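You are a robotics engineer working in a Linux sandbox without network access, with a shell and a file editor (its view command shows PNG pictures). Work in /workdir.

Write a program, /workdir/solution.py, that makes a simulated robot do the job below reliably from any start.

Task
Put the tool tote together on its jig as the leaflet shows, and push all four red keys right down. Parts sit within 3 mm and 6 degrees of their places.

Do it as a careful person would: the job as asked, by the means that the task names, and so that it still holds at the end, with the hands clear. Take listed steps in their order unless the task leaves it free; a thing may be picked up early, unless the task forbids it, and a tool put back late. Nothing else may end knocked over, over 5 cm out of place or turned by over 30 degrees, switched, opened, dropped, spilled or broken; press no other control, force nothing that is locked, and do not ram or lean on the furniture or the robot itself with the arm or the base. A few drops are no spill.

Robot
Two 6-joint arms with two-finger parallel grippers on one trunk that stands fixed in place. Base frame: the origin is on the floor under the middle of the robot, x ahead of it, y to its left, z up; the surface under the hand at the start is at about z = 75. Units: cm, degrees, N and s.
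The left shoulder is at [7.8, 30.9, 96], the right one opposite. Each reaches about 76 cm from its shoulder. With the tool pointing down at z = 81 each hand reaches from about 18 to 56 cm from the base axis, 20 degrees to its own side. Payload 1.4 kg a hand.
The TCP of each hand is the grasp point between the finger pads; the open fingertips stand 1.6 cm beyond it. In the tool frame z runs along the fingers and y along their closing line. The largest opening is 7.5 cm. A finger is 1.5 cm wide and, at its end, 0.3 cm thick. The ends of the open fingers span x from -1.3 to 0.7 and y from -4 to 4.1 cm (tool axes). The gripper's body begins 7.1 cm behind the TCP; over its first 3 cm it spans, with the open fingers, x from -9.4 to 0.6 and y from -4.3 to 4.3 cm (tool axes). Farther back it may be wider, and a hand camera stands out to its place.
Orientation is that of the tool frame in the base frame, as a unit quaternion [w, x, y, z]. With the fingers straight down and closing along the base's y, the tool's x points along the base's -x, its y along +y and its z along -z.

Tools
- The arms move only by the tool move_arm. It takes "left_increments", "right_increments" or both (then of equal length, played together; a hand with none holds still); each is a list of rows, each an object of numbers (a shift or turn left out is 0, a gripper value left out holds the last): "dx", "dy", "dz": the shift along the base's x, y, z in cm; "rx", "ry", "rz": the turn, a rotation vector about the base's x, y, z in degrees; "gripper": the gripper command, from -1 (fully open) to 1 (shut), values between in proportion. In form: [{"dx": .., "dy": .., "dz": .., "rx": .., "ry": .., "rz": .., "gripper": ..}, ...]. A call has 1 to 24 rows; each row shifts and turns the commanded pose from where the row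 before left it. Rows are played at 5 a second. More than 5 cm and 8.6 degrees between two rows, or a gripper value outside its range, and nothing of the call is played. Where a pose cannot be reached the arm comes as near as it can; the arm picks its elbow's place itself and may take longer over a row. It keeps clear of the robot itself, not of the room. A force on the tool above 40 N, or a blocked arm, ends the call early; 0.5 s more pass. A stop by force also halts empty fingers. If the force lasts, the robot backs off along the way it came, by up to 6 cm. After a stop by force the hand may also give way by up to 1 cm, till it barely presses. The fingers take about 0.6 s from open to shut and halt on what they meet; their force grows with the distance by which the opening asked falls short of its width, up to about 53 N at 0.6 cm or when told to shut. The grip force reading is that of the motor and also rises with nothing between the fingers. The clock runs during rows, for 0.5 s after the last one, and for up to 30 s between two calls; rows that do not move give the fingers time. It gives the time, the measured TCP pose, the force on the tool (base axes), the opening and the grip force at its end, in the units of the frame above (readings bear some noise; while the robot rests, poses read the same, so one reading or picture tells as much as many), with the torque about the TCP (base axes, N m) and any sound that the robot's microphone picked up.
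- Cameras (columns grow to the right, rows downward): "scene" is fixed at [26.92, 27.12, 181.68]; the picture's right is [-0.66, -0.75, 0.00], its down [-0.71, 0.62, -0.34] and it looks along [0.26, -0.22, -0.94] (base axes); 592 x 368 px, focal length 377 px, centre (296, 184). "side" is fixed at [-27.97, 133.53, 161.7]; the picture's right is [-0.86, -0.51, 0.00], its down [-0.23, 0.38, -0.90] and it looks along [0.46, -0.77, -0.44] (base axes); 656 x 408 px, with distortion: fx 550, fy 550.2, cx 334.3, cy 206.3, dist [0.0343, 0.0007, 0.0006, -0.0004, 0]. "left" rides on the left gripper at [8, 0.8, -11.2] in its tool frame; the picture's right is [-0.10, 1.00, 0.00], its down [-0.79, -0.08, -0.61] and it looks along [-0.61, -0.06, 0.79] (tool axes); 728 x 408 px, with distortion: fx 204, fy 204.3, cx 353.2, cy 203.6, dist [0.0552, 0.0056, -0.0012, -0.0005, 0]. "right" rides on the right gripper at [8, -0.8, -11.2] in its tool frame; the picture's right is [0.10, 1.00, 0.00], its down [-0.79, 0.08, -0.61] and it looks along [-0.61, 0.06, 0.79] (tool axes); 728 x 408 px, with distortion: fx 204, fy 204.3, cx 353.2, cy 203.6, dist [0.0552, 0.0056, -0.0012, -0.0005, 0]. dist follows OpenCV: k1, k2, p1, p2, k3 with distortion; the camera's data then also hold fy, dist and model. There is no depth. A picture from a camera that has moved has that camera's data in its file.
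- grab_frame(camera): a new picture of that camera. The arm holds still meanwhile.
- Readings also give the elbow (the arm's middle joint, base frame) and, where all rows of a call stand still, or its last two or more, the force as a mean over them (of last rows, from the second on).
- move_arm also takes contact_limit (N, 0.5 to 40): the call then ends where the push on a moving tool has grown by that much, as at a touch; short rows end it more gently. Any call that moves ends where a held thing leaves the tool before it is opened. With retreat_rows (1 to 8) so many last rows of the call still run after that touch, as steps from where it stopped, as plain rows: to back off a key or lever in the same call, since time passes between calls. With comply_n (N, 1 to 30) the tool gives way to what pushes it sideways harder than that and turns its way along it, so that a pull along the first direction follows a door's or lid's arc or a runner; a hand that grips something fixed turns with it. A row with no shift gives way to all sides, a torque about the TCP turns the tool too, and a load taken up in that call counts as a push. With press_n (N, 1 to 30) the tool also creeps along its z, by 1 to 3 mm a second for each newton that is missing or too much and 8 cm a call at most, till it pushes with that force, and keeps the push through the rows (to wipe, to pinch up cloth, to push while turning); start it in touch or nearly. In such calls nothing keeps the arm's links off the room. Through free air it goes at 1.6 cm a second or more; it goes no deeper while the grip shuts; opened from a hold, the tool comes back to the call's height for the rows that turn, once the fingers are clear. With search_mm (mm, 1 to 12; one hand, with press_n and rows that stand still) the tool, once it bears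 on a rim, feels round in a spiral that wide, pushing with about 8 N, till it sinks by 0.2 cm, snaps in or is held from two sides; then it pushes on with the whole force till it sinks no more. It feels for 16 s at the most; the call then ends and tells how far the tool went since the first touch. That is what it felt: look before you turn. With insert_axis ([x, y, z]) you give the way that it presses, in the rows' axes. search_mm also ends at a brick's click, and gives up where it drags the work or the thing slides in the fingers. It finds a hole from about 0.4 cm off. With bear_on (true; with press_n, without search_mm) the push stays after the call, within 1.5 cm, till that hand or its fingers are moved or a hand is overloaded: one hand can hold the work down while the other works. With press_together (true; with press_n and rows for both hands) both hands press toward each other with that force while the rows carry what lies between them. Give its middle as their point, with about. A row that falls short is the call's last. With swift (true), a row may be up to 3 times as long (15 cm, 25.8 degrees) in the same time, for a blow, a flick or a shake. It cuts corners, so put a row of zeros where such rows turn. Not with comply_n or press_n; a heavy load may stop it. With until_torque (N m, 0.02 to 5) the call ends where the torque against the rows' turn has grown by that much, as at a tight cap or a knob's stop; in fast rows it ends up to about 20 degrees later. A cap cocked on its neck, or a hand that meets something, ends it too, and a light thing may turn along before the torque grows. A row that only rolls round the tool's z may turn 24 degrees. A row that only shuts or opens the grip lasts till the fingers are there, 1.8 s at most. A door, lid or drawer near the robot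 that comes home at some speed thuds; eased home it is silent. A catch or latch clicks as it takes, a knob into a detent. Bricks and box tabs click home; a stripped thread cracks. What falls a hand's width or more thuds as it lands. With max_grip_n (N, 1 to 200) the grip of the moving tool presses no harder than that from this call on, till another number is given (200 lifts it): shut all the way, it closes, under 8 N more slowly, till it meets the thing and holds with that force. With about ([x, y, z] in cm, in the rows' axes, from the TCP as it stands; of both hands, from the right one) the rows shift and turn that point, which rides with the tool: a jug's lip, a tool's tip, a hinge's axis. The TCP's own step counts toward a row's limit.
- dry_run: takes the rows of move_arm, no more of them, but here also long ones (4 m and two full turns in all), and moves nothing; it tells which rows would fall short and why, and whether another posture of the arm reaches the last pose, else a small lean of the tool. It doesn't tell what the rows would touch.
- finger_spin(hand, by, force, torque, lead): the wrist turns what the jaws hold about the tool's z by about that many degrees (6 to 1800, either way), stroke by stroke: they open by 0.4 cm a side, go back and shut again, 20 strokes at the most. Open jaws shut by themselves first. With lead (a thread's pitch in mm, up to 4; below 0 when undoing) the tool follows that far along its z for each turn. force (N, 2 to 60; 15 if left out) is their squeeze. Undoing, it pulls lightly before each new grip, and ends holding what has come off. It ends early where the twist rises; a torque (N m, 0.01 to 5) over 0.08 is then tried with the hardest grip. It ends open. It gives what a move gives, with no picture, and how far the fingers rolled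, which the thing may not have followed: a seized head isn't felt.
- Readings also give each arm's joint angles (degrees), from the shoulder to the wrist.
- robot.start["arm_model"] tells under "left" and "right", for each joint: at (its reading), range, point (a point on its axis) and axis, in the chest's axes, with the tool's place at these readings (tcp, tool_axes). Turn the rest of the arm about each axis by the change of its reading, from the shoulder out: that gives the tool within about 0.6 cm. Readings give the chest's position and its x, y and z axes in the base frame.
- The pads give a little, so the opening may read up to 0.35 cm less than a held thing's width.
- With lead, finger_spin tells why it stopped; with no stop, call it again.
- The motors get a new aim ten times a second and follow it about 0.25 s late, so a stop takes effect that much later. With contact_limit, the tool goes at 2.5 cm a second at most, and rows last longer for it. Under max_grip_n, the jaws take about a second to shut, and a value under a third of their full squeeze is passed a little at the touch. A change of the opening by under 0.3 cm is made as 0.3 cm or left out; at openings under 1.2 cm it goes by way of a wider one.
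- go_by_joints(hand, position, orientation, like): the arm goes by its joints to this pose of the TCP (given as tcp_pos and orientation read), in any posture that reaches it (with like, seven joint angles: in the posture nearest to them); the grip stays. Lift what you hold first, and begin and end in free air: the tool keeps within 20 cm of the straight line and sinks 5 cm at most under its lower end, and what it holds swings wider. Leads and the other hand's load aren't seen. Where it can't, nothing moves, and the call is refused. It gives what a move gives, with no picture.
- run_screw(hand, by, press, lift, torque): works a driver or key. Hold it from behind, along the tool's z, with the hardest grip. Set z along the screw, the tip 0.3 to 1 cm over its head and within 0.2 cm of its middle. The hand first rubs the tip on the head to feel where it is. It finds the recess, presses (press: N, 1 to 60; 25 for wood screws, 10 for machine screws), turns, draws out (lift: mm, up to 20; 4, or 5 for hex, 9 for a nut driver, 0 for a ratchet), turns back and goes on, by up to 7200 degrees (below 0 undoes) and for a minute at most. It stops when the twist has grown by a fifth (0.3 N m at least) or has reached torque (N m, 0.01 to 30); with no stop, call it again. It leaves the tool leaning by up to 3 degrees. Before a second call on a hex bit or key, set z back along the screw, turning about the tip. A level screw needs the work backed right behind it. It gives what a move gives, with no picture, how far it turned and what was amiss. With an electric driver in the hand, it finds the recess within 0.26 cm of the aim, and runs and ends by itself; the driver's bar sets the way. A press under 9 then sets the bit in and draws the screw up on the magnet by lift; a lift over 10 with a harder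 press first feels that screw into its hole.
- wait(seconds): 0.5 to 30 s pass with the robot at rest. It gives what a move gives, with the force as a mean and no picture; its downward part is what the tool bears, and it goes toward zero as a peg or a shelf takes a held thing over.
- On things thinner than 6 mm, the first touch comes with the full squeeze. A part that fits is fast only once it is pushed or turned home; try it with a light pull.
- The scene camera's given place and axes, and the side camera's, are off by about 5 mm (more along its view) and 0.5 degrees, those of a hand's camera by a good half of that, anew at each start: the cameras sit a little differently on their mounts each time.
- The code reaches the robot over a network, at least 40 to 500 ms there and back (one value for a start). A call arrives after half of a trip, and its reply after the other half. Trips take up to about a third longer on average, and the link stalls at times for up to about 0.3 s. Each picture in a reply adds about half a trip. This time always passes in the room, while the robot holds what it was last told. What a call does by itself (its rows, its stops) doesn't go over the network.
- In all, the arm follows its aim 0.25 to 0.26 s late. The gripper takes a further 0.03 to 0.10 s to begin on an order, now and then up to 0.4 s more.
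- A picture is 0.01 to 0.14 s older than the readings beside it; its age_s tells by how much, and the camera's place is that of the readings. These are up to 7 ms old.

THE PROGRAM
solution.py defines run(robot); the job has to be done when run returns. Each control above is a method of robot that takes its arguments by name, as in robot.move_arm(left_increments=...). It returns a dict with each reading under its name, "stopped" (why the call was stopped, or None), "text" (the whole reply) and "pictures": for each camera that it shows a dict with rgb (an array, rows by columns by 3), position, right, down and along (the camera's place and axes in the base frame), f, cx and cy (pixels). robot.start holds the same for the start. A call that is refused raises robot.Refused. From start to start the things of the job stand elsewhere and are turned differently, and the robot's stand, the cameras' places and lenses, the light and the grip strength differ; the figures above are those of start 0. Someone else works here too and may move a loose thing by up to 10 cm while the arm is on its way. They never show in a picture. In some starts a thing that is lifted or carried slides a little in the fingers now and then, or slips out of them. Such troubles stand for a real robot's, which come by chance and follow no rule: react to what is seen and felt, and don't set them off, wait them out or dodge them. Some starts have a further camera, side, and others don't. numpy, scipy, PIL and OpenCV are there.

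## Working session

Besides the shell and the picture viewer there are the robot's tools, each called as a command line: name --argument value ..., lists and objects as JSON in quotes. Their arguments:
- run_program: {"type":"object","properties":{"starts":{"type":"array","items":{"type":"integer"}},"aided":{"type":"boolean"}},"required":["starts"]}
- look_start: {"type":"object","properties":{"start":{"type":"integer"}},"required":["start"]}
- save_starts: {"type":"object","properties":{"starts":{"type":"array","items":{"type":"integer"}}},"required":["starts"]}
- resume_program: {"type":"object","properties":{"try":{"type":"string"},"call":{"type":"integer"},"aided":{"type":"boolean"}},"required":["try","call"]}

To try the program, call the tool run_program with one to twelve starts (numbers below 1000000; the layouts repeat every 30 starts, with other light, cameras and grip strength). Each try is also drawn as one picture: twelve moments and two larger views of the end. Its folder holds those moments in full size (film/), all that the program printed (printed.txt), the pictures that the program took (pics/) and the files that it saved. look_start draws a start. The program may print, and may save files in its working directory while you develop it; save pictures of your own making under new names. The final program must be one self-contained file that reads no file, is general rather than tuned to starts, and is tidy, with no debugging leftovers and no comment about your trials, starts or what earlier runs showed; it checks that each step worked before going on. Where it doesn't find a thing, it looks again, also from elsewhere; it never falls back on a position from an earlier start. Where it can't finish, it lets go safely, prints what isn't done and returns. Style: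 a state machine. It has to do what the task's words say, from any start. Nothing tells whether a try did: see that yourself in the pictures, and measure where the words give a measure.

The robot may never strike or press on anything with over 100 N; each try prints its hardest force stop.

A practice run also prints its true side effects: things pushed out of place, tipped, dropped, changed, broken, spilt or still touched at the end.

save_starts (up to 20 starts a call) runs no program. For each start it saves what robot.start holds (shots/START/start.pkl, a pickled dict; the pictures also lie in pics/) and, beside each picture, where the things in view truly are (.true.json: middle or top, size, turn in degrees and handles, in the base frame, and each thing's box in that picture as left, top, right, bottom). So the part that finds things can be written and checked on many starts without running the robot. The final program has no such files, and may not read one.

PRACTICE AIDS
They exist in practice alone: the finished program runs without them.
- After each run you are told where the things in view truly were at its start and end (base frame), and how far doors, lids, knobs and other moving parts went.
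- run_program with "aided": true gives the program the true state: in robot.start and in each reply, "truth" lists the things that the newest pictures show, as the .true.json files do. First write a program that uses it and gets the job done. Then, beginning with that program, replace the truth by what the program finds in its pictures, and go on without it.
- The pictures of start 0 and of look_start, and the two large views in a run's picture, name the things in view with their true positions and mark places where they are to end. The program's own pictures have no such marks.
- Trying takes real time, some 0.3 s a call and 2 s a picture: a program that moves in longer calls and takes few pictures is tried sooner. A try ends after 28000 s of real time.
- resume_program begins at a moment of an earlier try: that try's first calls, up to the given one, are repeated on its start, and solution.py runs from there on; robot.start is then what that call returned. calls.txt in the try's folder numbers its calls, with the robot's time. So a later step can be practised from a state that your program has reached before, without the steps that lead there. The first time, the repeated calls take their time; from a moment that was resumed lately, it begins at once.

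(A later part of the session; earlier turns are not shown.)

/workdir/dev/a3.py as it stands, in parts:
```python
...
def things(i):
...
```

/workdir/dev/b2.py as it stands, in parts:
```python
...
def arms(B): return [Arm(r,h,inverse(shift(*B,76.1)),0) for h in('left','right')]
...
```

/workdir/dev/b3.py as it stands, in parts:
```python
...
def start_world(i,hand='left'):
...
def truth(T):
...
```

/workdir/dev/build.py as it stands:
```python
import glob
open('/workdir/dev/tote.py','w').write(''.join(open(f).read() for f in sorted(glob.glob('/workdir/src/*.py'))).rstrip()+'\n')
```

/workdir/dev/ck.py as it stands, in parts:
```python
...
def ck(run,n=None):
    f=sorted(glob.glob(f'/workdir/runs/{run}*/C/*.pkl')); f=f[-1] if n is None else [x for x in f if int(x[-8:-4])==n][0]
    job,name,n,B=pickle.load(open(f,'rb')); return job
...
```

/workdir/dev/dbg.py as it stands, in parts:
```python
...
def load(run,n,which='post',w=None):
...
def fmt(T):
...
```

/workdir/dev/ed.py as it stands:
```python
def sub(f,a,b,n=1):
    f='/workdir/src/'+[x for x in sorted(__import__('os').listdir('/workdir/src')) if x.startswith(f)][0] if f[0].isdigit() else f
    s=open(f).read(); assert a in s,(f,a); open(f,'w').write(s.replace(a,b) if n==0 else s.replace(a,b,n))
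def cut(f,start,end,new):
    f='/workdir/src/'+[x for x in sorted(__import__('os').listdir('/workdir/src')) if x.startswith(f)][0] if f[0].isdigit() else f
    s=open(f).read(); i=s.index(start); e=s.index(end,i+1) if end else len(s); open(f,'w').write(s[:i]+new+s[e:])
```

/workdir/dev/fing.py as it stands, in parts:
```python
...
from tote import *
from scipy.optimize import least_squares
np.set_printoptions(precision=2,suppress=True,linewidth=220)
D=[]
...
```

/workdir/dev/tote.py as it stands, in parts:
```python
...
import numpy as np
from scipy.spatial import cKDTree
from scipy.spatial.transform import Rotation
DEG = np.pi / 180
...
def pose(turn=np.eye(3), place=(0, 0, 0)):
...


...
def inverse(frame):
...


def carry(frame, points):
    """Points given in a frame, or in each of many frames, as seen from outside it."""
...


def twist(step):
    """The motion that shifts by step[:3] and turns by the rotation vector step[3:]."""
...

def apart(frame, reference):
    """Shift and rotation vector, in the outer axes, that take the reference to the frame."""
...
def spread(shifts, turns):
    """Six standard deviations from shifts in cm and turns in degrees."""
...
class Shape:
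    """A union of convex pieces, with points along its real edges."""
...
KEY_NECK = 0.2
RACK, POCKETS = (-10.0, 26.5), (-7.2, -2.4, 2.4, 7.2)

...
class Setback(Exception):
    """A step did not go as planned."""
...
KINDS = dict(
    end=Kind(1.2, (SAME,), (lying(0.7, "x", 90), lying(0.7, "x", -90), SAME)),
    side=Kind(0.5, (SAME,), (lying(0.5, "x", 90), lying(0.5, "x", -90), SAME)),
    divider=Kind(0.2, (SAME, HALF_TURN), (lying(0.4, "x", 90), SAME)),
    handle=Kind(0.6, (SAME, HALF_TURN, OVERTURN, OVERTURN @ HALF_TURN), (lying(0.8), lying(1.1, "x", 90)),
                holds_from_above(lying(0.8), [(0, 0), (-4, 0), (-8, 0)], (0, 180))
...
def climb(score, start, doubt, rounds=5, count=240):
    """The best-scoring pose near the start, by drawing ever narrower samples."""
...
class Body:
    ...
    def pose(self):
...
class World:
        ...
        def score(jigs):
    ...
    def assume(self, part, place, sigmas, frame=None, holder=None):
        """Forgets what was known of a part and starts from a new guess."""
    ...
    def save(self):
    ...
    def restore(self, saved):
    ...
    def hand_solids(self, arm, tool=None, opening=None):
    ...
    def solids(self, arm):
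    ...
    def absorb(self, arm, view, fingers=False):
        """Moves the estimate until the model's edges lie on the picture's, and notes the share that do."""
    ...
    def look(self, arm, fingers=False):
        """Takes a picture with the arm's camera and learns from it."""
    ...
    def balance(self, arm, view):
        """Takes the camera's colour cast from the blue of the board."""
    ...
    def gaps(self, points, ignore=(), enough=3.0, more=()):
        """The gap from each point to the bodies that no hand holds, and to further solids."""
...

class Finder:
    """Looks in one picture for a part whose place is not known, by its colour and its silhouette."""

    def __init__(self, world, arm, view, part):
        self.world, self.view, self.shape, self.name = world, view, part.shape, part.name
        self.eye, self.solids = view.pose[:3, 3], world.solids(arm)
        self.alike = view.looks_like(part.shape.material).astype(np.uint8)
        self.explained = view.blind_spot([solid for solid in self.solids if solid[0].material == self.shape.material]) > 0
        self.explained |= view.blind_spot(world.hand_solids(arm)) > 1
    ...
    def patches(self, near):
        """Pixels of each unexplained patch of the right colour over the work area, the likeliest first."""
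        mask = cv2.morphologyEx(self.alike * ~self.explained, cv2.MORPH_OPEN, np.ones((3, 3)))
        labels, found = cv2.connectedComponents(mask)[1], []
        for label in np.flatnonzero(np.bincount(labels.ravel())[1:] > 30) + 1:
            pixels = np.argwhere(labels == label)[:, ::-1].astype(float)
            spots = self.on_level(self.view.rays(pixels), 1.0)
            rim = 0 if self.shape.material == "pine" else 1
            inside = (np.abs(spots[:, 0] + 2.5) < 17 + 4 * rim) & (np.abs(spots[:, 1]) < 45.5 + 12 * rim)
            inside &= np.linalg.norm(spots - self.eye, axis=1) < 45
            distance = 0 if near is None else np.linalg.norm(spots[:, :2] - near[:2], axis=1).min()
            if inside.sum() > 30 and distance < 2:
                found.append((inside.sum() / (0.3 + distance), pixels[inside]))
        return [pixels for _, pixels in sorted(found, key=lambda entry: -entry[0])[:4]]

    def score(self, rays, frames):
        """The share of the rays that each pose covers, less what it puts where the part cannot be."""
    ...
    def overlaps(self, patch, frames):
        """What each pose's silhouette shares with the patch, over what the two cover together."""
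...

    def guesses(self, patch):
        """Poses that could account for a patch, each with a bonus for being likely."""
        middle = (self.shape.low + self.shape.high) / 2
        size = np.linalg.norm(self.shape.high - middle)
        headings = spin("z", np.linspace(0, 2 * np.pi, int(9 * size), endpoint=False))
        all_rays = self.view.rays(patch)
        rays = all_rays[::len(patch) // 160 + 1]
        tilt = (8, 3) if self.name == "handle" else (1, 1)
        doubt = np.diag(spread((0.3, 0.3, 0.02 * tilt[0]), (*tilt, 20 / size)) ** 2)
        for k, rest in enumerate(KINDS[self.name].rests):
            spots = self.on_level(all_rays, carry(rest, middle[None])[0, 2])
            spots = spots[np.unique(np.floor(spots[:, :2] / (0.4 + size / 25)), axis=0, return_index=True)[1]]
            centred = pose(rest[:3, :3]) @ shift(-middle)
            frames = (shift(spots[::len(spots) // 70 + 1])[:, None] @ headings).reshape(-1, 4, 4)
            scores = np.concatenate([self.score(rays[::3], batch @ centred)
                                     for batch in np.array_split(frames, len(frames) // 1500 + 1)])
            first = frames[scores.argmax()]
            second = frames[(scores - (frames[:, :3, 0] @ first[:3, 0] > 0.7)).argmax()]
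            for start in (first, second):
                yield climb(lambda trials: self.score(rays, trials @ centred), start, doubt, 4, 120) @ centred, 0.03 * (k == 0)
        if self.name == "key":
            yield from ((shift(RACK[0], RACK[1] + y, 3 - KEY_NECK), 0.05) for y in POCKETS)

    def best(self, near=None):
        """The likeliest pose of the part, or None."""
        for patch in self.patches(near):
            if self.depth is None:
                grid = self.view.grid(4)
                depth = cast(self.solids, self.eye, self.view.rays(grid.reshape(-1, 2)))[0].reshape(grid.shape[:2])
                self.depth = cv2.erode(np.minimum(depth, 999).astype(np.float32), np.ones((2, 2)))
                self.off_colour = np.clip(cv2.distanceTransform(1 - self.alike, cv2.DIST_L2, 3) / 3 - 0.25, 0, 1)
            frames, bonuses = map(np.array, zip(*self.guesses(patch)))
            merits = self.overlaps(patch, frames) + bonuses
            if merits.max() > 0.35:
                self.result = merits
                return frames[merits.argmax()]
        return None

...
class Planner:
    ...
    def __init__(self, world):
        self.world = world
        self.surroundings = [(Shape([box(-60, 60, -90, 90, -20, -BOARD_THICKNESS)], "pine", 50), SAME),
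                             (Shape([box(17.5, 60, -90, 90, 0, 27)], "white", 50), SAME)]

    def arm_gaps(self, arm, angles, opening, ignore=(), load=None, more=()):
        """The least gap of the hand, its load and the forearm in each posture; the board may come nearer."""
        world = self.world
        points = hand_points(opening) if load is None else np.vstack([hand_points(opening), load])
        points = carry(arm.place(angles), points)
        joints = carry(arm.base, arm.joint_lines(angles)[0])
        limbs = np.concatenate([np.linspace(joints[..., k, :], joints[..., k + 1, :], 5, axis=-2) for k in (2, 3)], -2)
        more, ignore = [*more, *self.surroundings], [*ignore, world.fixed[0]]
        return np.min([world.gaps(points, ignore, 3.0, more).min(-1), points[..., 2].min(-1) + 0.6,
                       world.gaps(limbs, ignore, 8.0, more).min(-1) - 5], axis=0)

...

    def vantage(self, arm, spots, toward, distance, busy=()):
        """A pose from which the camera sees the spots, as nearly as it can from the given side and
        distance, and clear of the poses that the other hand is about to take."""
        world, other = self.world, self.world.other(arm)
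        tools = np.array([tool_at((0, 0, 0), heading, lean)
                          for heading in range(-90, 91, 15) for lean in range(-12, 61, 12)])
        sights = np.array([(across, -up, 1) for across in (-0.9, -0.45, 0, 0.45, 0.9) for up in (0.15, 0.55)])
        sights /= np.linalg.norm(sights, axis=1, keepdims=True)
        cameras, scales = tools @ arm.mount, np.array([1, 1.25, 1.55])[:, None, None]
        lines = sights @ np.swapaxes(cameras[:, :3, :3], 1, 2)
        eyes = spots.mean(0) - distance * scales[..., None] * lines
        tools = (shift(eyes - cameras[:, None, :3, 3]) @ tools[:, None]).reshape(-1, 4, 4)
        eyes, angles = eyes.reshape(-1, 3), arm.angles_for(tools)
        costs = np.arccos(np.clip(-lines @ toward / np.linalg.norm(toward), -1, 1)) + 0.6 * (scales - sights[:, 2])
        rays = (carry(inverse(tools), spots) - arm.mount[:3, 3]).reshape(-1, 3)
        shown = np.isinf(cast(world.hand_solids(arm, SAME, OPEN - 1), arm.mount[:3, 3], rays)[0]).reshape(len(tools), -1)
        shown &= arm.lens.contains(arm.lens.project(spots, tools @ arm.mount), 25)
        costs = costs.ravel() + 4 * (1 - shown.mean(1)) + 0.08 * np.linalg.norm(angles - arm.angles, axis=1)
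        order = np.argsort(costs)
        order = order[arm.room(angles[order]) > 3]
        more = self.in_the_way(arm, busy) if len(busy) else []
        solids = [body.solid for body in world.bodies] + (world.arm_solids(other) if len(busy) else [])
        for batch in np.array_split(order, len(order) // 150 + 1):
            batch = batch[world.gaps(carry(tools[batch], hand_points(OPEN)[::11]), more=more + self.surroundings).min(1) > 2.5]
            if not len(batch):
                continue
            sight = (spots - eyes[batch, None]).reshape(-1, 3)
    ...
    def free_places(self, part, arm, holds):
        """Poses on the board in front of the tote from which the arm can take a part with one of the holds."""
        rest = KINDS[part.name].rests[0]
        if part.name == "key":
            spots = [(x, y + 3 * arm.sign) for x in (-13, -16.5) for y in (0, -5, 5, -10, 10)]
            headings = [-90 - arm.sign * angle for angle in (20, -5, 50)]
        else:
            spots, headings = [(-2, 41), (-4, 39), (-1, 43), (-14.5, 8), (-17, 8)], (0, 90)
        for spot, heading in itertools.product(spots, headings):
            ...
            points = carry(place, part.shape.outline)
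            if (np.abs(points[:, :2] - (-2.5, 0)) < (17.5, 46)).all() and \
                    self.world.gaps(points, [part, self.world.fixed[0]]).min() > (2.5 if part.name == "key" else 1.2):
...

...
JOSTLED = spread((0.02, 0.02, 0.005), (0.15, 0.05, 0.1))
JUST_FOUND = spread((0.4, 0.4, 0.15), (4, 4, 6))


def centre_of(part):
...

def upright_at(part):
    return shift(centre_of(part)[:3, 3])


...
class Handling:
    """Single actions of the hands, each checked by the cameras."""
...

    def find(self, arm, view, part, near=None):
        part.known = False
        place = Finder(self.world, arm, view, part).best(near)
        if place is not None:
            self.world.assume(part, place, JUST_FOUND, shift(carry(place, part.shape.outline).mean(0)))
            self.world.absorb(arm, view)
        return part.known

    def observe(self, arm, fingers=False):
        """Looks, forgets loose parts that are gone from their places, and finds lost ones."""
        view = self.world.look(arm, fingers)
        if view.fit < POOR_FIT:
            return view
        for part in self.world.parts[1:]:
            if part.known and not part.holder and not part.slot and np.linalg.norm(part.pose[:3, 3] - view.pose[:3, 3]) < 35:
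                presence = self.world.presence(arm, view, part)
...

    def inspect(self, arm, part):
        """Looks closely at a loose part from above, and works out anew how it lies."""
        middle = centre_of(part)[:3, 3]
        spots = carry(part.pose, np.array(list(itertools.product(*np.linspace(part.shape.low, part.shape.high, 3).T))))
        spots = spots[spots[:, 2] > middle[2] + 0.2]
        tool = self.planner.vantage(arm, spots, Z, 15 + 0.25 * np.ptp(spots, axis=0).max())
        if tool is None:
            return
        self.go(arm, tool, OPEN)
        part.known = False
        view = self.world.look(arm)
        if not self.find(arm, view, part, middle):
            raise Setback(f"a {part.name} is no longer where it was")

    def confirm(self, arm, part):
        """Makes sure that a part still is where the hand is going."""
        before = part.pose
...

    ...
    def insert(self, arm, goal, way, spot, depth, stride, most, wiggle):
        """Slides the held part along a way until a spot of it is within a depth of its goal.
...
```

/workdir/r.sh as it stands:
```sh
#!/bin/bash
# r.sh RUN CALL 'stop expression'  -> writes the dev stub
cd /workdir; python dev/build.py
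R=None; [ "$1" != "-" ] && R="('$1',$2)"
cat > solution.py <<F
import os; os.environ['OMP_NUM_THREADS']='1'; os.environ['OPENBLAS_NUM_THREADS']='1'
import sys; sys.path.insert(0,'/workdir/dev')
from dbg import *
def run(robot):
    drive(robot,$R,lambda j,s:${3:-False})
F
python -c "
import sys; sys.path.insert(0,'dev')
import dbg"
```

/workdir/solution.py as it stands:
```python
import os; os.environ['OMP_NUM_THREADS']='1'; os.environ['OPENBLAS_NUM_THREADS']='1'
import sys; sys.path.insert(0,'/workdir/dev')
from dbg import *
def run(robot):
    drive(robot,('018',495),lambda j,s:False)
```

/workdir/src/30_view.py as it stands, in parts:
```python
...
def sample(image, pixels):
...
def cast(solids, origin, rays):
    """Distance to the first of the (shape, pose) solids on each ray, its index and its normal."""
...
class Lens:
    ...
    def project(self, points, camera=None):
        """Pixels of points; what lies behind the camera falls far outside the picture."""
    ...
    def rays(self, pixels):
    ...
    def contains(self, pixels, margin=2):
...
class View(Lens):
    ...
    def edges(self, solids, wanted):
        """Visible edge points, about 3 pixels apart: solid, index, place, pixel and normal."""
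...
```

View /workdir/v/a.png

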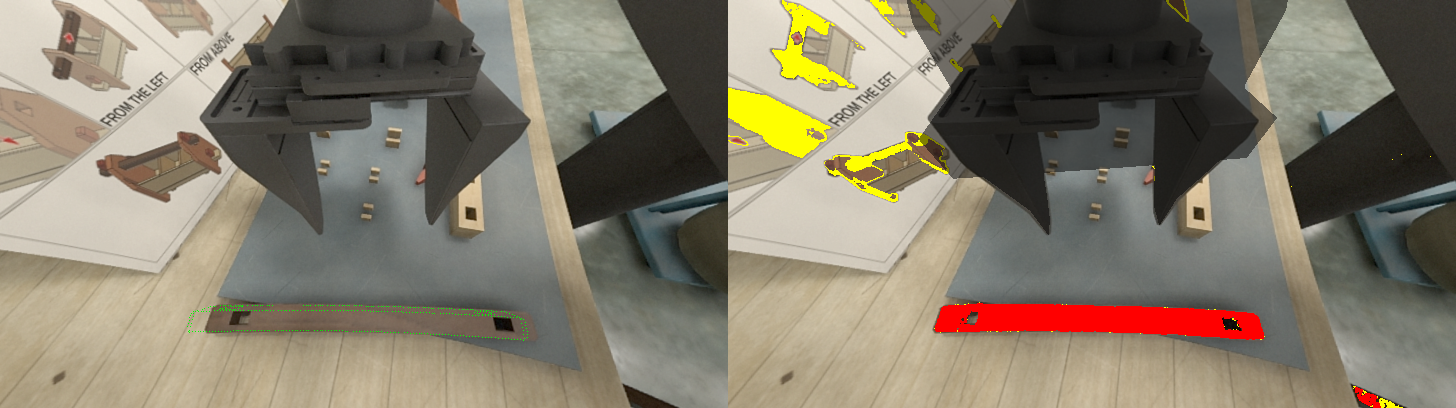

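```bash
cd /workdir && cat dev/b3.py | head -30; cat dev/b5.py; cat > dev/d5.py <<'E'
import sys; sys.path.insert(0,'dev')
from b3 import *
for i in range(30):
    B,tr=truth(things(i)); print(i,B[:2],[(np.round(p,1).tolist(),y,t) for n,p,y,t in tr if n=='handle'], ' K:',[(round(p[0]),round(p[1]),round(p[2],1),t) for n,p,y,t in tr if n!='handle' and (abs(p[2]-.7)>.05 or abs(t-90)>1)])
E
python dev/d5.py
```

```text
import sys; sys.path.insert(0,'dev')
from dbg import *
from b1 import kit
from a3 import things
KS,HS=key_shape(),handle_shape()
def start_world(i,hand='left'):
    st=pickle.load(open(f'shots/{i}/start.pkl','rb')); f,p=kit()
    p+=[Body('handle',HS)]+[Body('key',KS) for _ in range(4)]
    w=World(f,p); n=6*len(p)
    class Rb:
        start=st
        def grab_frame(s,camera): return dict(pictures=st['pictures'])
    base,sc=w.find_jig(View(st['pictures']['scene']))
    w.arms=[Arm(Rb(),h,base,n+k*len(Arm.DOUBT)) for k,h in enumerate(('left','right'))]
    for b in p[:7]: w.loosen([b],spread((.15,.06,.01),(.3,.1,.4)))
    return w
def truth(T):
    e=[t for t in T if t['name']=='tote end']; B=np.array([e[0]['centre'][0]-5,np.mean([t['centre'][1] for t in e]),76.1])
    return B,[(t['name'].split()[1],np.array(t['centre'])-B,t['yaw'],t['tilt']) for t in T if t['name'] in('tenon key','tote handle')]
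if __name__=='__main__':
  out={}
  for i in range(30):
    w=start_world(i); L=w.arms[0]; v=w.look(L,True); B,tr=truth(things(i)); ks=iter(w.parts[8:])
    for n,p,yaw,tilt in tr:
        if n=='handle': w.assume(w.parts[7],shift(p)@spin('z',yaw*DEG),spread(.1,1))
        elif tilt>80 and p[2]<.9: w.assume(next(ks),shift(p)@spin('z',(yaw+90)*DEG)@spin('x',-90*DEG),spread(.1,1))
    so=w.solids(L); g=v.grid(1); reach,wh,_=cast(so,v.pose[:3,3],v.rays(g.reshape(-1,2))); names=np.array([s.material for s,_ in so]+['none'])[wh].reshape(g.shape[:2])
    out[i]={m:v.tone[cv2.erode((names==m).astype(np.uint8),np.ones((3,3)))>0][::3] for m in TONES}
    print(i,'%.2f'%v.fit,(L.mount[:3,3]-(8,.8,-11.2)),*[m[:3]+str(np.median(out[i][m],0)) for m in('blue','pine','cherry','red','walnut') if len(out[i][m])])
  pickle.dump(out,open('dev/tones.pkl','wb'))
import sys; sys.path.insert(0,'dev')
from b3 import *
KR=[shift(0,0,.7)@spin('x',-90*DEG),shift(0,0,1.1)@spin('y',90*DEG),shift(0,0,2.8)]
HR=[shift(0,0,.8),shift(0,0,1.1)@spin('x',90*DEG)]
def report(w,tr):
    out=[]
    for p in w.parts[7:]:
        if not p.known: out.append('-'); continue
        c=min([t for t in tr if t[0]==p.name],key=lambda t:np.linalg.norm(t[1]-p.pose[:3,3])); ax=p.pose[:3,0] if p.name=='handle' else -p.pose[:3,2]
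        dy=(np.degrees(np.arctan2(ax[1],ax[0]))-c[2]+180)%360-180
        if p.name=='handle': dy=(dy+90)%180-90
        out.append('%.1f/%d'%(np.linalg.norm(c[1]-p.pose[:3,3]),dy)+('(t%d:%d)'%(c[3],np.degrees(np.arccos(abs(p.pose[2,2])))) if p.name=='handle' and c[3] else '')+('U' if p.name=='key' and abs(ax[2])>.7 else 'E' if p.name=='key' and abs(p.pose[2,0])>.7 else ''))
    return out
if __name__=='__main__':
  for i in (map(int,sys.argv[1:]) if len(sys.argv)>1 else range(30)):
    w=start_world(i); L=w.arms[0]; v=w.look(L,True); B,tr=truth(things(i)); t=time.time(); sc=[]
    for p in w.parts[7:]:
        F=Finder(w,L,v,p); T=F.best()
        if T is not None: w.assume(p,T,spread((.3,.3,.1),(2,2,5))); sc.append(F.result.max())
    t=time.time()-t; r0=report(w,tr); w.absorb(L,v)
    print(i,'%.1fs'%t,*r0,'|',*report(w,tr),np.array(sc),[round(float(w.presence(L,v,p) or -1),1) for p in w.parts[7:] if p.known])
0 [51.5 -7. ] [([-1.0, 45.5, 0.8], -172.0, 0)]  K: []
1 [46.5 -2. ] [([-1.0, 41.0, 0.8], 0.0, 0)]  K: []
2 [51.5 -2. ] [([-9.0, 45.7, 0.8], 7.0, 0)]  K: []
3 [51.5  3. ] [([-1.0, 41.0, 0.8], 0.0, 0)]  K: [(-20, 24, np.float64(0.7), 113)]
4 [51.5 -2. ] [([-1.0, 41.0, 0.8], 0.0, 0)]  K: [(-10, 24, np.float64(2.8), 0)]
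5 [46.5 -2. ] [([-0.8, 46.1, 0.8], 35.0, 7)]  K: [(-10, 29, np.float64(2.8), 0)]
6 [ 51.5 -12. ] [([1.3, 46.2, 0.8], 151.0, 8)]  K: [(-10, 29, np.float64(2.8), 0)]
7 [46.5 -2. ] [([1.8, 46.4, 0.8], 145.0, 7)]  K: []
8 [51.5 -7. ] [([-6.4, 44.2, 0.8], -176.0, 0)]  K: []
9 [51.5 -2. ] [([-1.0, 41.0, 0.8], 0.0, 0)]  K: []
10 [51.5 -2. ] [([-6.6, 44.2, 0.8], 7.0, 0)]  K: [(-6, 35, np.float64(1.1), 90)]
11 [46.5 -2. ] [([-5.9, 40.9, 0.8], -7.0, 0)]  K: []
12 [51.5  3. ] [([-1.9, 44.2, 0.8], -154.0, 0)]  K: []
13 [51.5 -2. ] [([-1.0, 41.0, 0.8], 0.0, 0)]  K: []
14 [51.5 -7. ] [([2.2, 44.1, 0.8], 0.0, 0)]  K: []
15 [ 51.5 -12. ] [([-8.5, 44.5, 0.8], 155.0, 0)]  K: []
16 [46.5 -2. ] [([-0.3, 41.8, 0.8], 166.0, 0)]  K: []
17 [51.5 -2. ] [([4.8, 47.7, 0.2], -2.0, 31)]  K: []
18 [51.5 -2. ] [([-7.3, 41.6, 0.8], 169.0, 0)]  K: [(-10, 29, np.float64(2.8), 0)]
19 [51.5 -2. ] [([-2.0, 45.9, 0.8], 149.0, 0)]  K: [(-10, 24, np.float64(2.8), 0)]
20 [51.5 -2. ] [([-4.8, 46.9, 0.7], 22.0, 9)]  K: []
21 [51.5 -2. ] [([-14.8, 40.8, 0.8], 86.0, 0)]  K: []
22 [51.5  3. ] [([-1.0, 41.0, 0.8], 0.0, 0)]  K: []
23 [46.5 -2. ] [([-1.0, 41.0, 0.8], 0.0, 0)]  K: [(-5, 22, np.float64(1.1), 90)]
24 [51.5 -7. ] [([-7.9, 44.4, 0.8], -175.0, 0)]  K: []
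25 [51.5 -2. ] [([-0.6, 47.1, 0.6], 12.0, 13)]  K: []
26 [51.5 -2. ] [([-1.0, 41.0, 0.8], 0.0, 0)]  K: []
27 [51.5  3. ] [([-1.0, 41.0, 0.8], 0.0, 0)]  K: []
28 [46.5 -2. ] [([-1.7, 42.6, 0.8], -1.0, 0)]  K: []
29 [46.5 -2. ] [([-1.0, 41.0, 0.8], 0.0, 0)]  K: []
```

```bash
cd /workdir && python - <<'E'
import sys; sys.path.insert(0,'dev')
from ed import *
sub('10','from scipy.spatial import cKDTree','from scipy.optimize import least_squares\nfrom scipy.spatial import cKDTree')
sub('55','''    def guesses(self, patch):''','''    def stretch(self, patch, start, sigmas):
        """Adjusts a pose until its silhouette reaches as far as the patch does, in every direction."""
        def flatten(points):
            local = carry(inverse(self.view.pose), points)
            return local[:, :2] / np.maximum(local[:, 2:], 1e-3) * self.view.focal

        def misfit(step):
            beyond = (flatten(carry(start @ twist(step * sigmas), points)) @ directions).max(0) - reach.max(0) - 0.5
            return np.r_[np.where(cut_off, np.minimum(beyond, 0), beyond), step]

        points, flat = np.vstack(self.shape.corners), flatten(self.eye + self.view.rays(patch))
        angles = np.arange(24) * 15 * DEG
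        directions = np.linalg.inv(np.linalg.cholesky(np.cov(flat.T) + np.eye(2))).T @ [np.cos(angles), np.sin(angles)]
        directions /= np.linalg.norm(directions, axis=0)
        reach = flat @ directions
        tips = patch[reach.argmax(0)]
        cut_off = ~self.view.contains(tips, 3) | (sample(self.depth, tips / 4) < np.linalg.norm(start[:3, 3] - self.eye) - 4)
        return start @ twist(least_squares(misfit, np.zeros(6), loss="soft_l1", max_nfev=25).x * sigmas)

    def guesses(self, patch):''')
cut('55','''        tilt = (8, 3)''','''        for k, rest''','''        sigmas = spread((0.3, 0.3, 0.01), (0.1, 0.1, 20 / size))
''')
cut('55','''                yield climb(''','''        if self.name == "key":''','''                found = climb(lambda trials: self.score(rays, trials @ centred), start, np.diag(sigmas ** 2), 3, 120)
                yield found @ centred, 0.03 * (k == 0)
                yield self.stretch(patch, found @ centred, unrest(found @ centred, self.shape)), 0.03 * (k == 0)
''')
cut('55','''    def best(self''',None,'''    def candidates(self, near=None):
        """Up to three different poses that fit the likeliest patch, each with its merit."""
        for patch in self.patches(near):
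            if self.depth is None:
                grid = self.view.grid(4)
                depth = cast(self.solids, self.eye, self.view.rays(grid.reshape(-1, 2)))[0].reshape(grid.shape[:2])
                self.depth = cv2.erode(np.minimum(depth, 999).astype(np.float32), np.ones((2, 2)))
                self.off_colour = np.clip(cv2.distanceTransform(1 - self.alike, cv2.DIST_L2, 3) / 3 - 0.25, 0, 1)
            frames, bonuses = map(np.array, zip(*self.guesses(patch)))
            merits, found = self.overlaps(patch, frames) + bonuses, []
            for k in np.argsort(-merits):
                alike = [frames[k] @ turn for turn in KINDS[self.name].turns]
                if merits[k] > max(0.35, merits.max() - 0.15) and all(
                        np.abs(apart(frame, other) / spread(0.6, 15)).max() > 1 for frame in alike for other, _ in found):
                    found.append((frames[k], merits[k]))
            if found:
                return found[:3]
        return []
''')
sub('55','''class Finder:''','''
def unrest(frame, shape):
    """How far a part may be from a guess that has it lying level, in its own axes: more so at the board's rim."""
    points = carry(frame, shape.outline)
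    overhangs = (np.abs(points[:, :2] - BOARD_MIDDLE) > BOARD_REACH).any()
    upward, lengthwise = frame[2, :3] ** 2, np.eye(3)[(shape.high - shape.low).argmax()]
    tilts = np.where(lengthwise, 15, 5) if overhangs else 1
    return spread(1.5 * (1 - upward) + (0.3 if overhangs else 0.05) * upward, tilts * (1 - upward) + 8 * upward)


class Finder:''')
sub('20','RACK, POCKETS','BOARD_MIDDLE, BOARD_REACH = np.array([-2.5, 0]), np.array([17.5, 46])\nRACK, POCKETS')
sub('60','(np.abs(points[:, :2] - (-2.5, 0)) < (17.5, 46)).all()','(np.abs(points[:, :2] - BOARD_MIDDLE) < BOARD_REACH).all()')
sub('55','''            rim = 0 if self.shape.material == "pine" else 1
            inside = (np.abs(spots[:, 0] + 2.5) < 17 + 4 * rim) & (np.abs(spots[:, 1]) < 45.5 + 12 * rim)
''','''            rim = (-0.5, -0.5) if self.shape.material == "pine" else (4, 12)
            inside = (np.abs(spots[:, :2] - BOARD_MIDDLE) < BOARD_REACH + rim).all(1)
''')
cut('70','    def find(self','    def observe','''    def find(self, arm, view, part, near=None):
        """Looks for a part in a picture, and keeps the pose whose silhouette and edges agree best."""
        world, part.known = self.world, False
        before, outcomes = world.save(), []
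        for place, merit in Finder(world, arm, view, part).candidates(near):
            world.assume(part, place, np.minimum(unrest(place, part.shape), spread(0.4, 10)), place)
            world.absorb(arm, view)
            outcomes.append((merit + 0.7 * view.shares.get(part, 0), world.save()))
            world.restore(before)
        if outcomes:
            world.restore(max(outcomes, key=lambda outcome: outcome[0])[1])
        view.pose = arm.camera
        return part.known

''')
sub('70','JUST_FOUND = spread((0.4, 0.4, 0.15), (4, 4, 6))\n','')
E
python dev/build.py; cat > dev/b5.py <<'E'
import sys; sys.path.insert(0,'dev')
from b3 import *
def report(w,tr):
    out=[]
    for p in w.parts[7:]:
        if not p.known: out.append('-'); continue
        c=min([t for t in tr if t[0]==p.name],key=lambda t:np.linalg.norm(t[1]-p.pose[:3,3])); ax=p.pose[:3,0] if p.name=='handle' else -p.pose[:3,2]
        dy=(np.degrees(np.arctan2(ax[1],ax[0]))-c[2]+180)%360-180
        if p.name=='handle': dy=(dy+90)%180-90
        out.append('%.1f/%d'%(np.linalg.norm(c[1]-p.pose[:3,3]),dy)+('(t%d:%d)'%(c[3],np.degrees(np.arccos(abs(p.pose[2,2])))) if p.name=='handle' else '')+('U' if p.name=='key' and abs(ax[2])>.7 else 'E' if p.name=='key' and abs(p.pose[2,0])>.7 else ''))
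    return out
if __name__=='__main__':
  for i in (map(int,sys.argv[1:]) if len(sys.argv)>1 else range(30)):
    w=start_world(i); L=w.arms[0]; v=w.look(L,True); B,tr=truth(things(i)); t=time.time(); H=Handling(w)
    for p in w.parts[7:]: H.find(L,v,p)
    t=time.time()-t; w.absorb(L,v)
    print(i,'%.1fs'%t,*report(w,tr),[round(float(v.shares.get(p,-1)),1) for p in w.parts[7:] if p.known])
E
cat > dev/d4.py <<'E'
from ck import *
import glob
run=glob.glob('/workdir/runs/'+sys.argv[1]+'*')[0]
w,arm,v,d=load(run,int(sys.argv[2])); part=w.parts[int(sys.argv[3])]; part.known=False; w.balance(arm,v)
F=Finder(w,arm,v,part)
for T,m in F.candidates(): print(fmt(T),T[2,:3],m)
Handling(w).find(arm,v,part); T=part.pose; part.known=False; print(fmt(T),T[2,:3])
im=(255*(v.rgb[:,:,::-1]/255.)**.7).astype(np.uint8); m=im.copy(); m[F.alike>0]=(0,255,255); m[F.explained]//=2
for p in F.patches(None): p=p.astype(int); m[p[:,1],p[:,0]]=(0,0,255)
so=w.solids(arm)+[(part.shape,T)]; u=v.edges(so,[len(so)-1])[3].round().astype(int); im[u[:,1],u[:,0]]=(0,255,0)
cv2.imwrite('/workdir/v/a.png',np.hstack([im[::-1,::-1],m[::-1,::-1]]))
E
export OMP_NUM_THREADS=1; (cd dev; python d4.py 020 500 7; python d4.py 019 501 7); (python dev/b5.py $(seq 0 14) > v/o1.txt & python dev/b5.py $(seq 15 29) > v/o2.txt; wait); cat v/o1.txt v/o2.txt
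```

```text
(-1.15 45.49 0.49) [-0.02  0.02  1.  ] 0.9695033860045147
(-1.18 45.45 0.60) [-0.02  0.95 -0.3 ] 0.9249665029030817
(-2.60 45.30 0.79) [ 0. -0.  1.] 0.84375
(-0.99 45.53 0.83) [0. 0. 1.]
(-1.07 45.52 0.78) [-0.05 -0.02  1.  ] 0.9594947121034078
(-1.47 45.50 1.17) [-0.01  0.98 -0.2 ] 0.9588875453446191
(-2.62 45.28 0.81) [-0. -0.  1.] 0.9276744186046512
(-0.92 45.56 0.96) [-0.02 -0.04  1.  ]
0 1.9s 0.6/0(t0:5) - - - - [0.9]
1 4.3s 0.1/0(t0:0) 0.3/-6 0.0/0 - - [0.9, 0.9, 1.0]
2 4.1s 0.6/0(t0:3) 0.4/2 1.9/77 - - [0.9, 0.9, 0.6]
3 4.0s 8.2/-3(t0:85) 0.1/-38 0.1/-1 - - [0.8, 0.5, 0.8]
4 2.7s 9.6/-11(t0:82) 0.2/53 - - - [0.9, 0.9]
5 5.3s 0.2/0(t7:5) 0.2/2 0.0/0 0.1/0U - [0.7, 0.9, 0.9, 0.8]
6 2.8s 8.2/10(t8:78) 0.1/0 - - - [0.6, 0.8]
7 5.8s 0.3/0(t7:4) 0.1/-66 0.1/0 0.0/2 0.1/2 [0.7, 1.0, 0.9, 0.8, 0.8]
8 2.4s 0.1/0(t0:3) - - - - [0.8]
9 3.8s 3.6/0(t0:0) 0.5/-3 0.1/0 - - [0.4, 1.0, 0.7]
10 4.1s 0.1/0(t0:4) 0.2/2 0.5/70E - - [0.8, 0.9, 0.7]
11 4.3s 0.1/0(t0:1) 0.1/0 0.8/-16E - - [0.8, 0.9, 0.6]
12 3.3s 7.5/-20(t0:75) 2.0/93E - - - [0.7, 0.4]
13 2.8s 3.2/0(t0:0) 0.0/0 - - - [0.4, 0.9]
14 3.4s - 0.1/-1 0.1/0 0.1/0 0.1/0 [0.9, 0.9, 0.8, 0.9]
15 3.6s 0.3/0(t0:1) 0.2/4 0.1/-1 - - [0.8, 0.9, 0.9]
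16 3.3s - 0.3/-1 0.0/0 0.0/0 0.0/0 [1.0, 0.9, 1.0, 1.0]
17 3.0s 10.8/-1(t31:89) 0.1/0 - - - [0.6, 0.9]
18 2.4s 0.5/0(t0:3) - - - - [0.6]
19 3.7s 6.8/17(t0:78) 0.0/1 - - - [0.7, 0.9]
20 2.9s 0.2/1(t9:3) - - - - [0.8]
21 3.4s 0.1/0(t0:2) 0.2/0 - - - [0.9, 0.9]
22 4.9s 3.8/0(t0:0) 0.2/-4 0.1/0 0.0/0 - [0.4, 0.8, 0.9, 0.9]
23 4.1s 1.2/0(t0:89) 0.2/68 0.1/0 0.1/-2 - [0.4, 0.8, 0.9, 0.9]
24 3.3s 0.1/0(t0:1) 0.0/1 - - - [0.7, 0.9]
25 2.5s 2.4/1(t13:10) 0.1/3 - - - [0.4, 0.8]
26 2.9s 8.1/-7(t0:81) 0.1/1 - - - [0.7, 0.8]
27 4.3s 10.1/-4(t0:84) 0.0/-1 0.0/1 1.9/29U - [0.8, 0.8, 0.6, 0.5]
28 3.1s 5.6/-6(t0:84) 1.3/-1 - - - [0.7, 1.0]
29 4.4s 0.1/0(t0:0) 0.1/1 0.0/0 0.2/-1 - [0.9, 0.9, 0.9, 0.9]
```

```bash
cd /workdir && python - <<'E'
import sys; sys.path.insert(0,'dev')
from ed import *
cut('70','    def inspect(self','    def confirm','''    def inspect(self, arm, part):
        """Looks closely at a loose part from above and works out anew how it lies, until all of it is in view."""
        for toward in (Z, Z - 0.4 * X, Z + 0.4 * Y):
            middle, spots = centre_of(part)[:3, 3], top_of(part)
            tool = self.planner.vantage(arm, spots, toward, 15 + 0.25 * np.ptp(spots, axis=0).max())
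            if tool is None:
                continue
            self.go(arm, tool, OPEN)
            part.known = False
            view = self.world.look(arm)
            if not self.find(arm, view, part, middle):
                raise Setback(f"a {part.name} is no longer where it was")
            if self.planner.shown(arm, top_of(part), arm.pose[None], 6).all() and view.shares.get(part, 0) > 0.6:
                return

''')
sub('70','''            outcomes.append((merit + 0.7 * view.shares.get(part, 0), world.save()))
            world.restore(before)
        if outcomes:
            world.restore(max(outcomes, key=lambda outcome: outcome[0])[1])
''','''            outcomes.append((merit + 0.7 * view.shares.get(part, 0), world.save(), view.shares))
            world.restore(before)
        if outcomes:
            _, best, view.shares = max(outcomes, key=lambda outcome: outcome[0])
            world.restore(best)
''')
sub('70','''def upright_at''','''def top_of(part):
    """Points spread over the upper half of a part."""
    spots = carry(part.pose, np.array(list(itertools.product(*np.linspace(part.shape.low, part.shape.high, 3).T))))
    return spots[spots[:, 2] > spots[:, 2].mean() + 0.2]


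def upright_at''')
cut('60','''        rays = (carry(inverse(tools), spots)''','''        order = np.argsort(costs)''','''        costs = costs.ravel() + 4 * (1 - self.shown(arm, spots, tools, 25).mean(1))
        costs += 0.08 * np.linalg.norm(angles - arm.angles, axis=1)
''')
sub('60','''    def vantage(self''','''    def shown(self, arm, spots, tools, margin):
        """For each pose of an open hand, which spots lie within its picture and not behind its fingers."""
        eye, hand = arm.mount[:3, 3], self.world.hand_solids(arm, SAME, OPEN - margin / 25)
        free = np.isinf(cast(hand, eye, (carry(inverse(tools), spots) - eye).reshape(-1, 3))[0])
        return free.reshape(len(tools), -1) & arm.lens.contains(arm.lens.project(spots, tools @ arm.mount), margin)

    def vantage(self''')
sub('60','''        return np.min([world.gaps(points, ignore, 3.0, more).min(-1), points[..., 2].min(-1) + 0.6,
''','''        beside = (np.abs(points[..., :2] - BOARD_MIDDLE) - BOARD_REACH).max(-1)
        above = np.minimum(np.maximum(points[..., 2], beside), points[..., 2] + BOARD_THICKNESS)
        return np.min([world.gaps(points, ignore, 3.0, more).min(-1), above.min(-1) + 0.6,
''')
sub('60','''        self.surroundings = [(Shape([box(-60, 60, -90, 90, -20, -BOARD_THICKNESS)], "pine", 50), SAME),
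                             (Shape([box(17.5, 60, -90, 90, 0, 27)], "white", 50), SAME)]''','''        self.surroundings = [(Shape([box(17.5, 60, -90, 90, -BOARD_THICKNESS, 27)], "white", 50), SAME)]''')
E
./r.sh 018 495
```

```text
(no output)
```

resume_program --try "018_start0" --call 495 --aided true

```text
start 0: the program ran to its end; ended at 1159 s after 236 calls; force stops 0; side effects: tote key3 is still touched; picture: runs/021_start0/film.png
truly, at the start (base frame, cm): tote end middle [56.5, -29.2, 83.4], turned -90.0 degrees; tote handle middle [50.5, 38.5, 76.9], turned -172.0 degrees; tote end middle [56.5, 15.2, 83.4], turned 90.0 degrees; tenon key middle [46.9, 28.2, 76.8], turned -107.0 degrees; tote side middle [51.5, -37.0, 78.6], turned 0.0 degrees; tenon key middle [45.8, 20.2, 76.8], turned 57.0 degrees; tote side middle [51.5, -43.0, 78.6], turned 180.0 degrees; tenon key middle [47.5, 14.7, 76.8], turned -30.0 degrees; tote divider middle [56.5, 22.0, 78.5], turned 0.0 degrees; tenon key middle [39.6, 7.3, 76.8], turned 135.0 degrees; tote divider middle [56.5, 27.5, 78.5], turned 0.0 degrees; tote bottom middle [51.5, -7.0, 78.7], turned -90.0 degrees; tool tote jig board middle [49.0, -7.0, 77.2], turned -90.0 degrees
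truly, at the end (base frame, cm): tote end middle [51.4, -17.7, 83.4], turned -90.0 degrees; tote handle middle [51.4, -6.9, 88.3], turned 90.0 degrees; tote end middle [51.5, 3.9, 83.4], turned 90.0 degrees; tote side middle [46.4, -6.8, 82.4], turned 90.0 degrees; tenon key middle [51.5, 5.3, 88.9], turned -90.0 degrees; tote side middle [56.4, -6.9, 82.4], turned -90.0 degrees; tenon key middle [51.5, 5.3, 79.7], turned -90.0 degrees; tote divider middle [51.4, -10.3, 82.3], turned 0.0 degrees; tenon key middle [51.4, -19.1, 88.9], turned 90.0 degrees; tote divider middle [51.4, -3.3, 82.3], turned 0.0 degrees; tote bottom middle [51.4, -6.9, 78.7], turned -90.0 degrees; tool tote jig board middle [49.0, -7.0, 77.2], turned -90.0 degrees
Traceback (most recent call last):
  File "/workdir/dev/dbg.py", line 116, in drive
    state=job.step(state) if hasattr(job,'step') else state()
                                                      ~~~~~^^
  File "/workdir/dev/tote.py", line 1824, in seat_key
    arm.slide(backed_off(tool, 4))
    ~~~~~~~~~^^^^^^^^^^^^^^^^^^^^^
  File "/workdir/dev/dbg.py", line 73, in g
    r=f(s,*a,**k); after(s,r,*a,**k); return r
  File "/workdir/dev/tote.py", line 689, in slide
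    raise Setback(f"the {self.name} arm cannot reach that far")
tote.Setback: the right arm cannot reach that far
```

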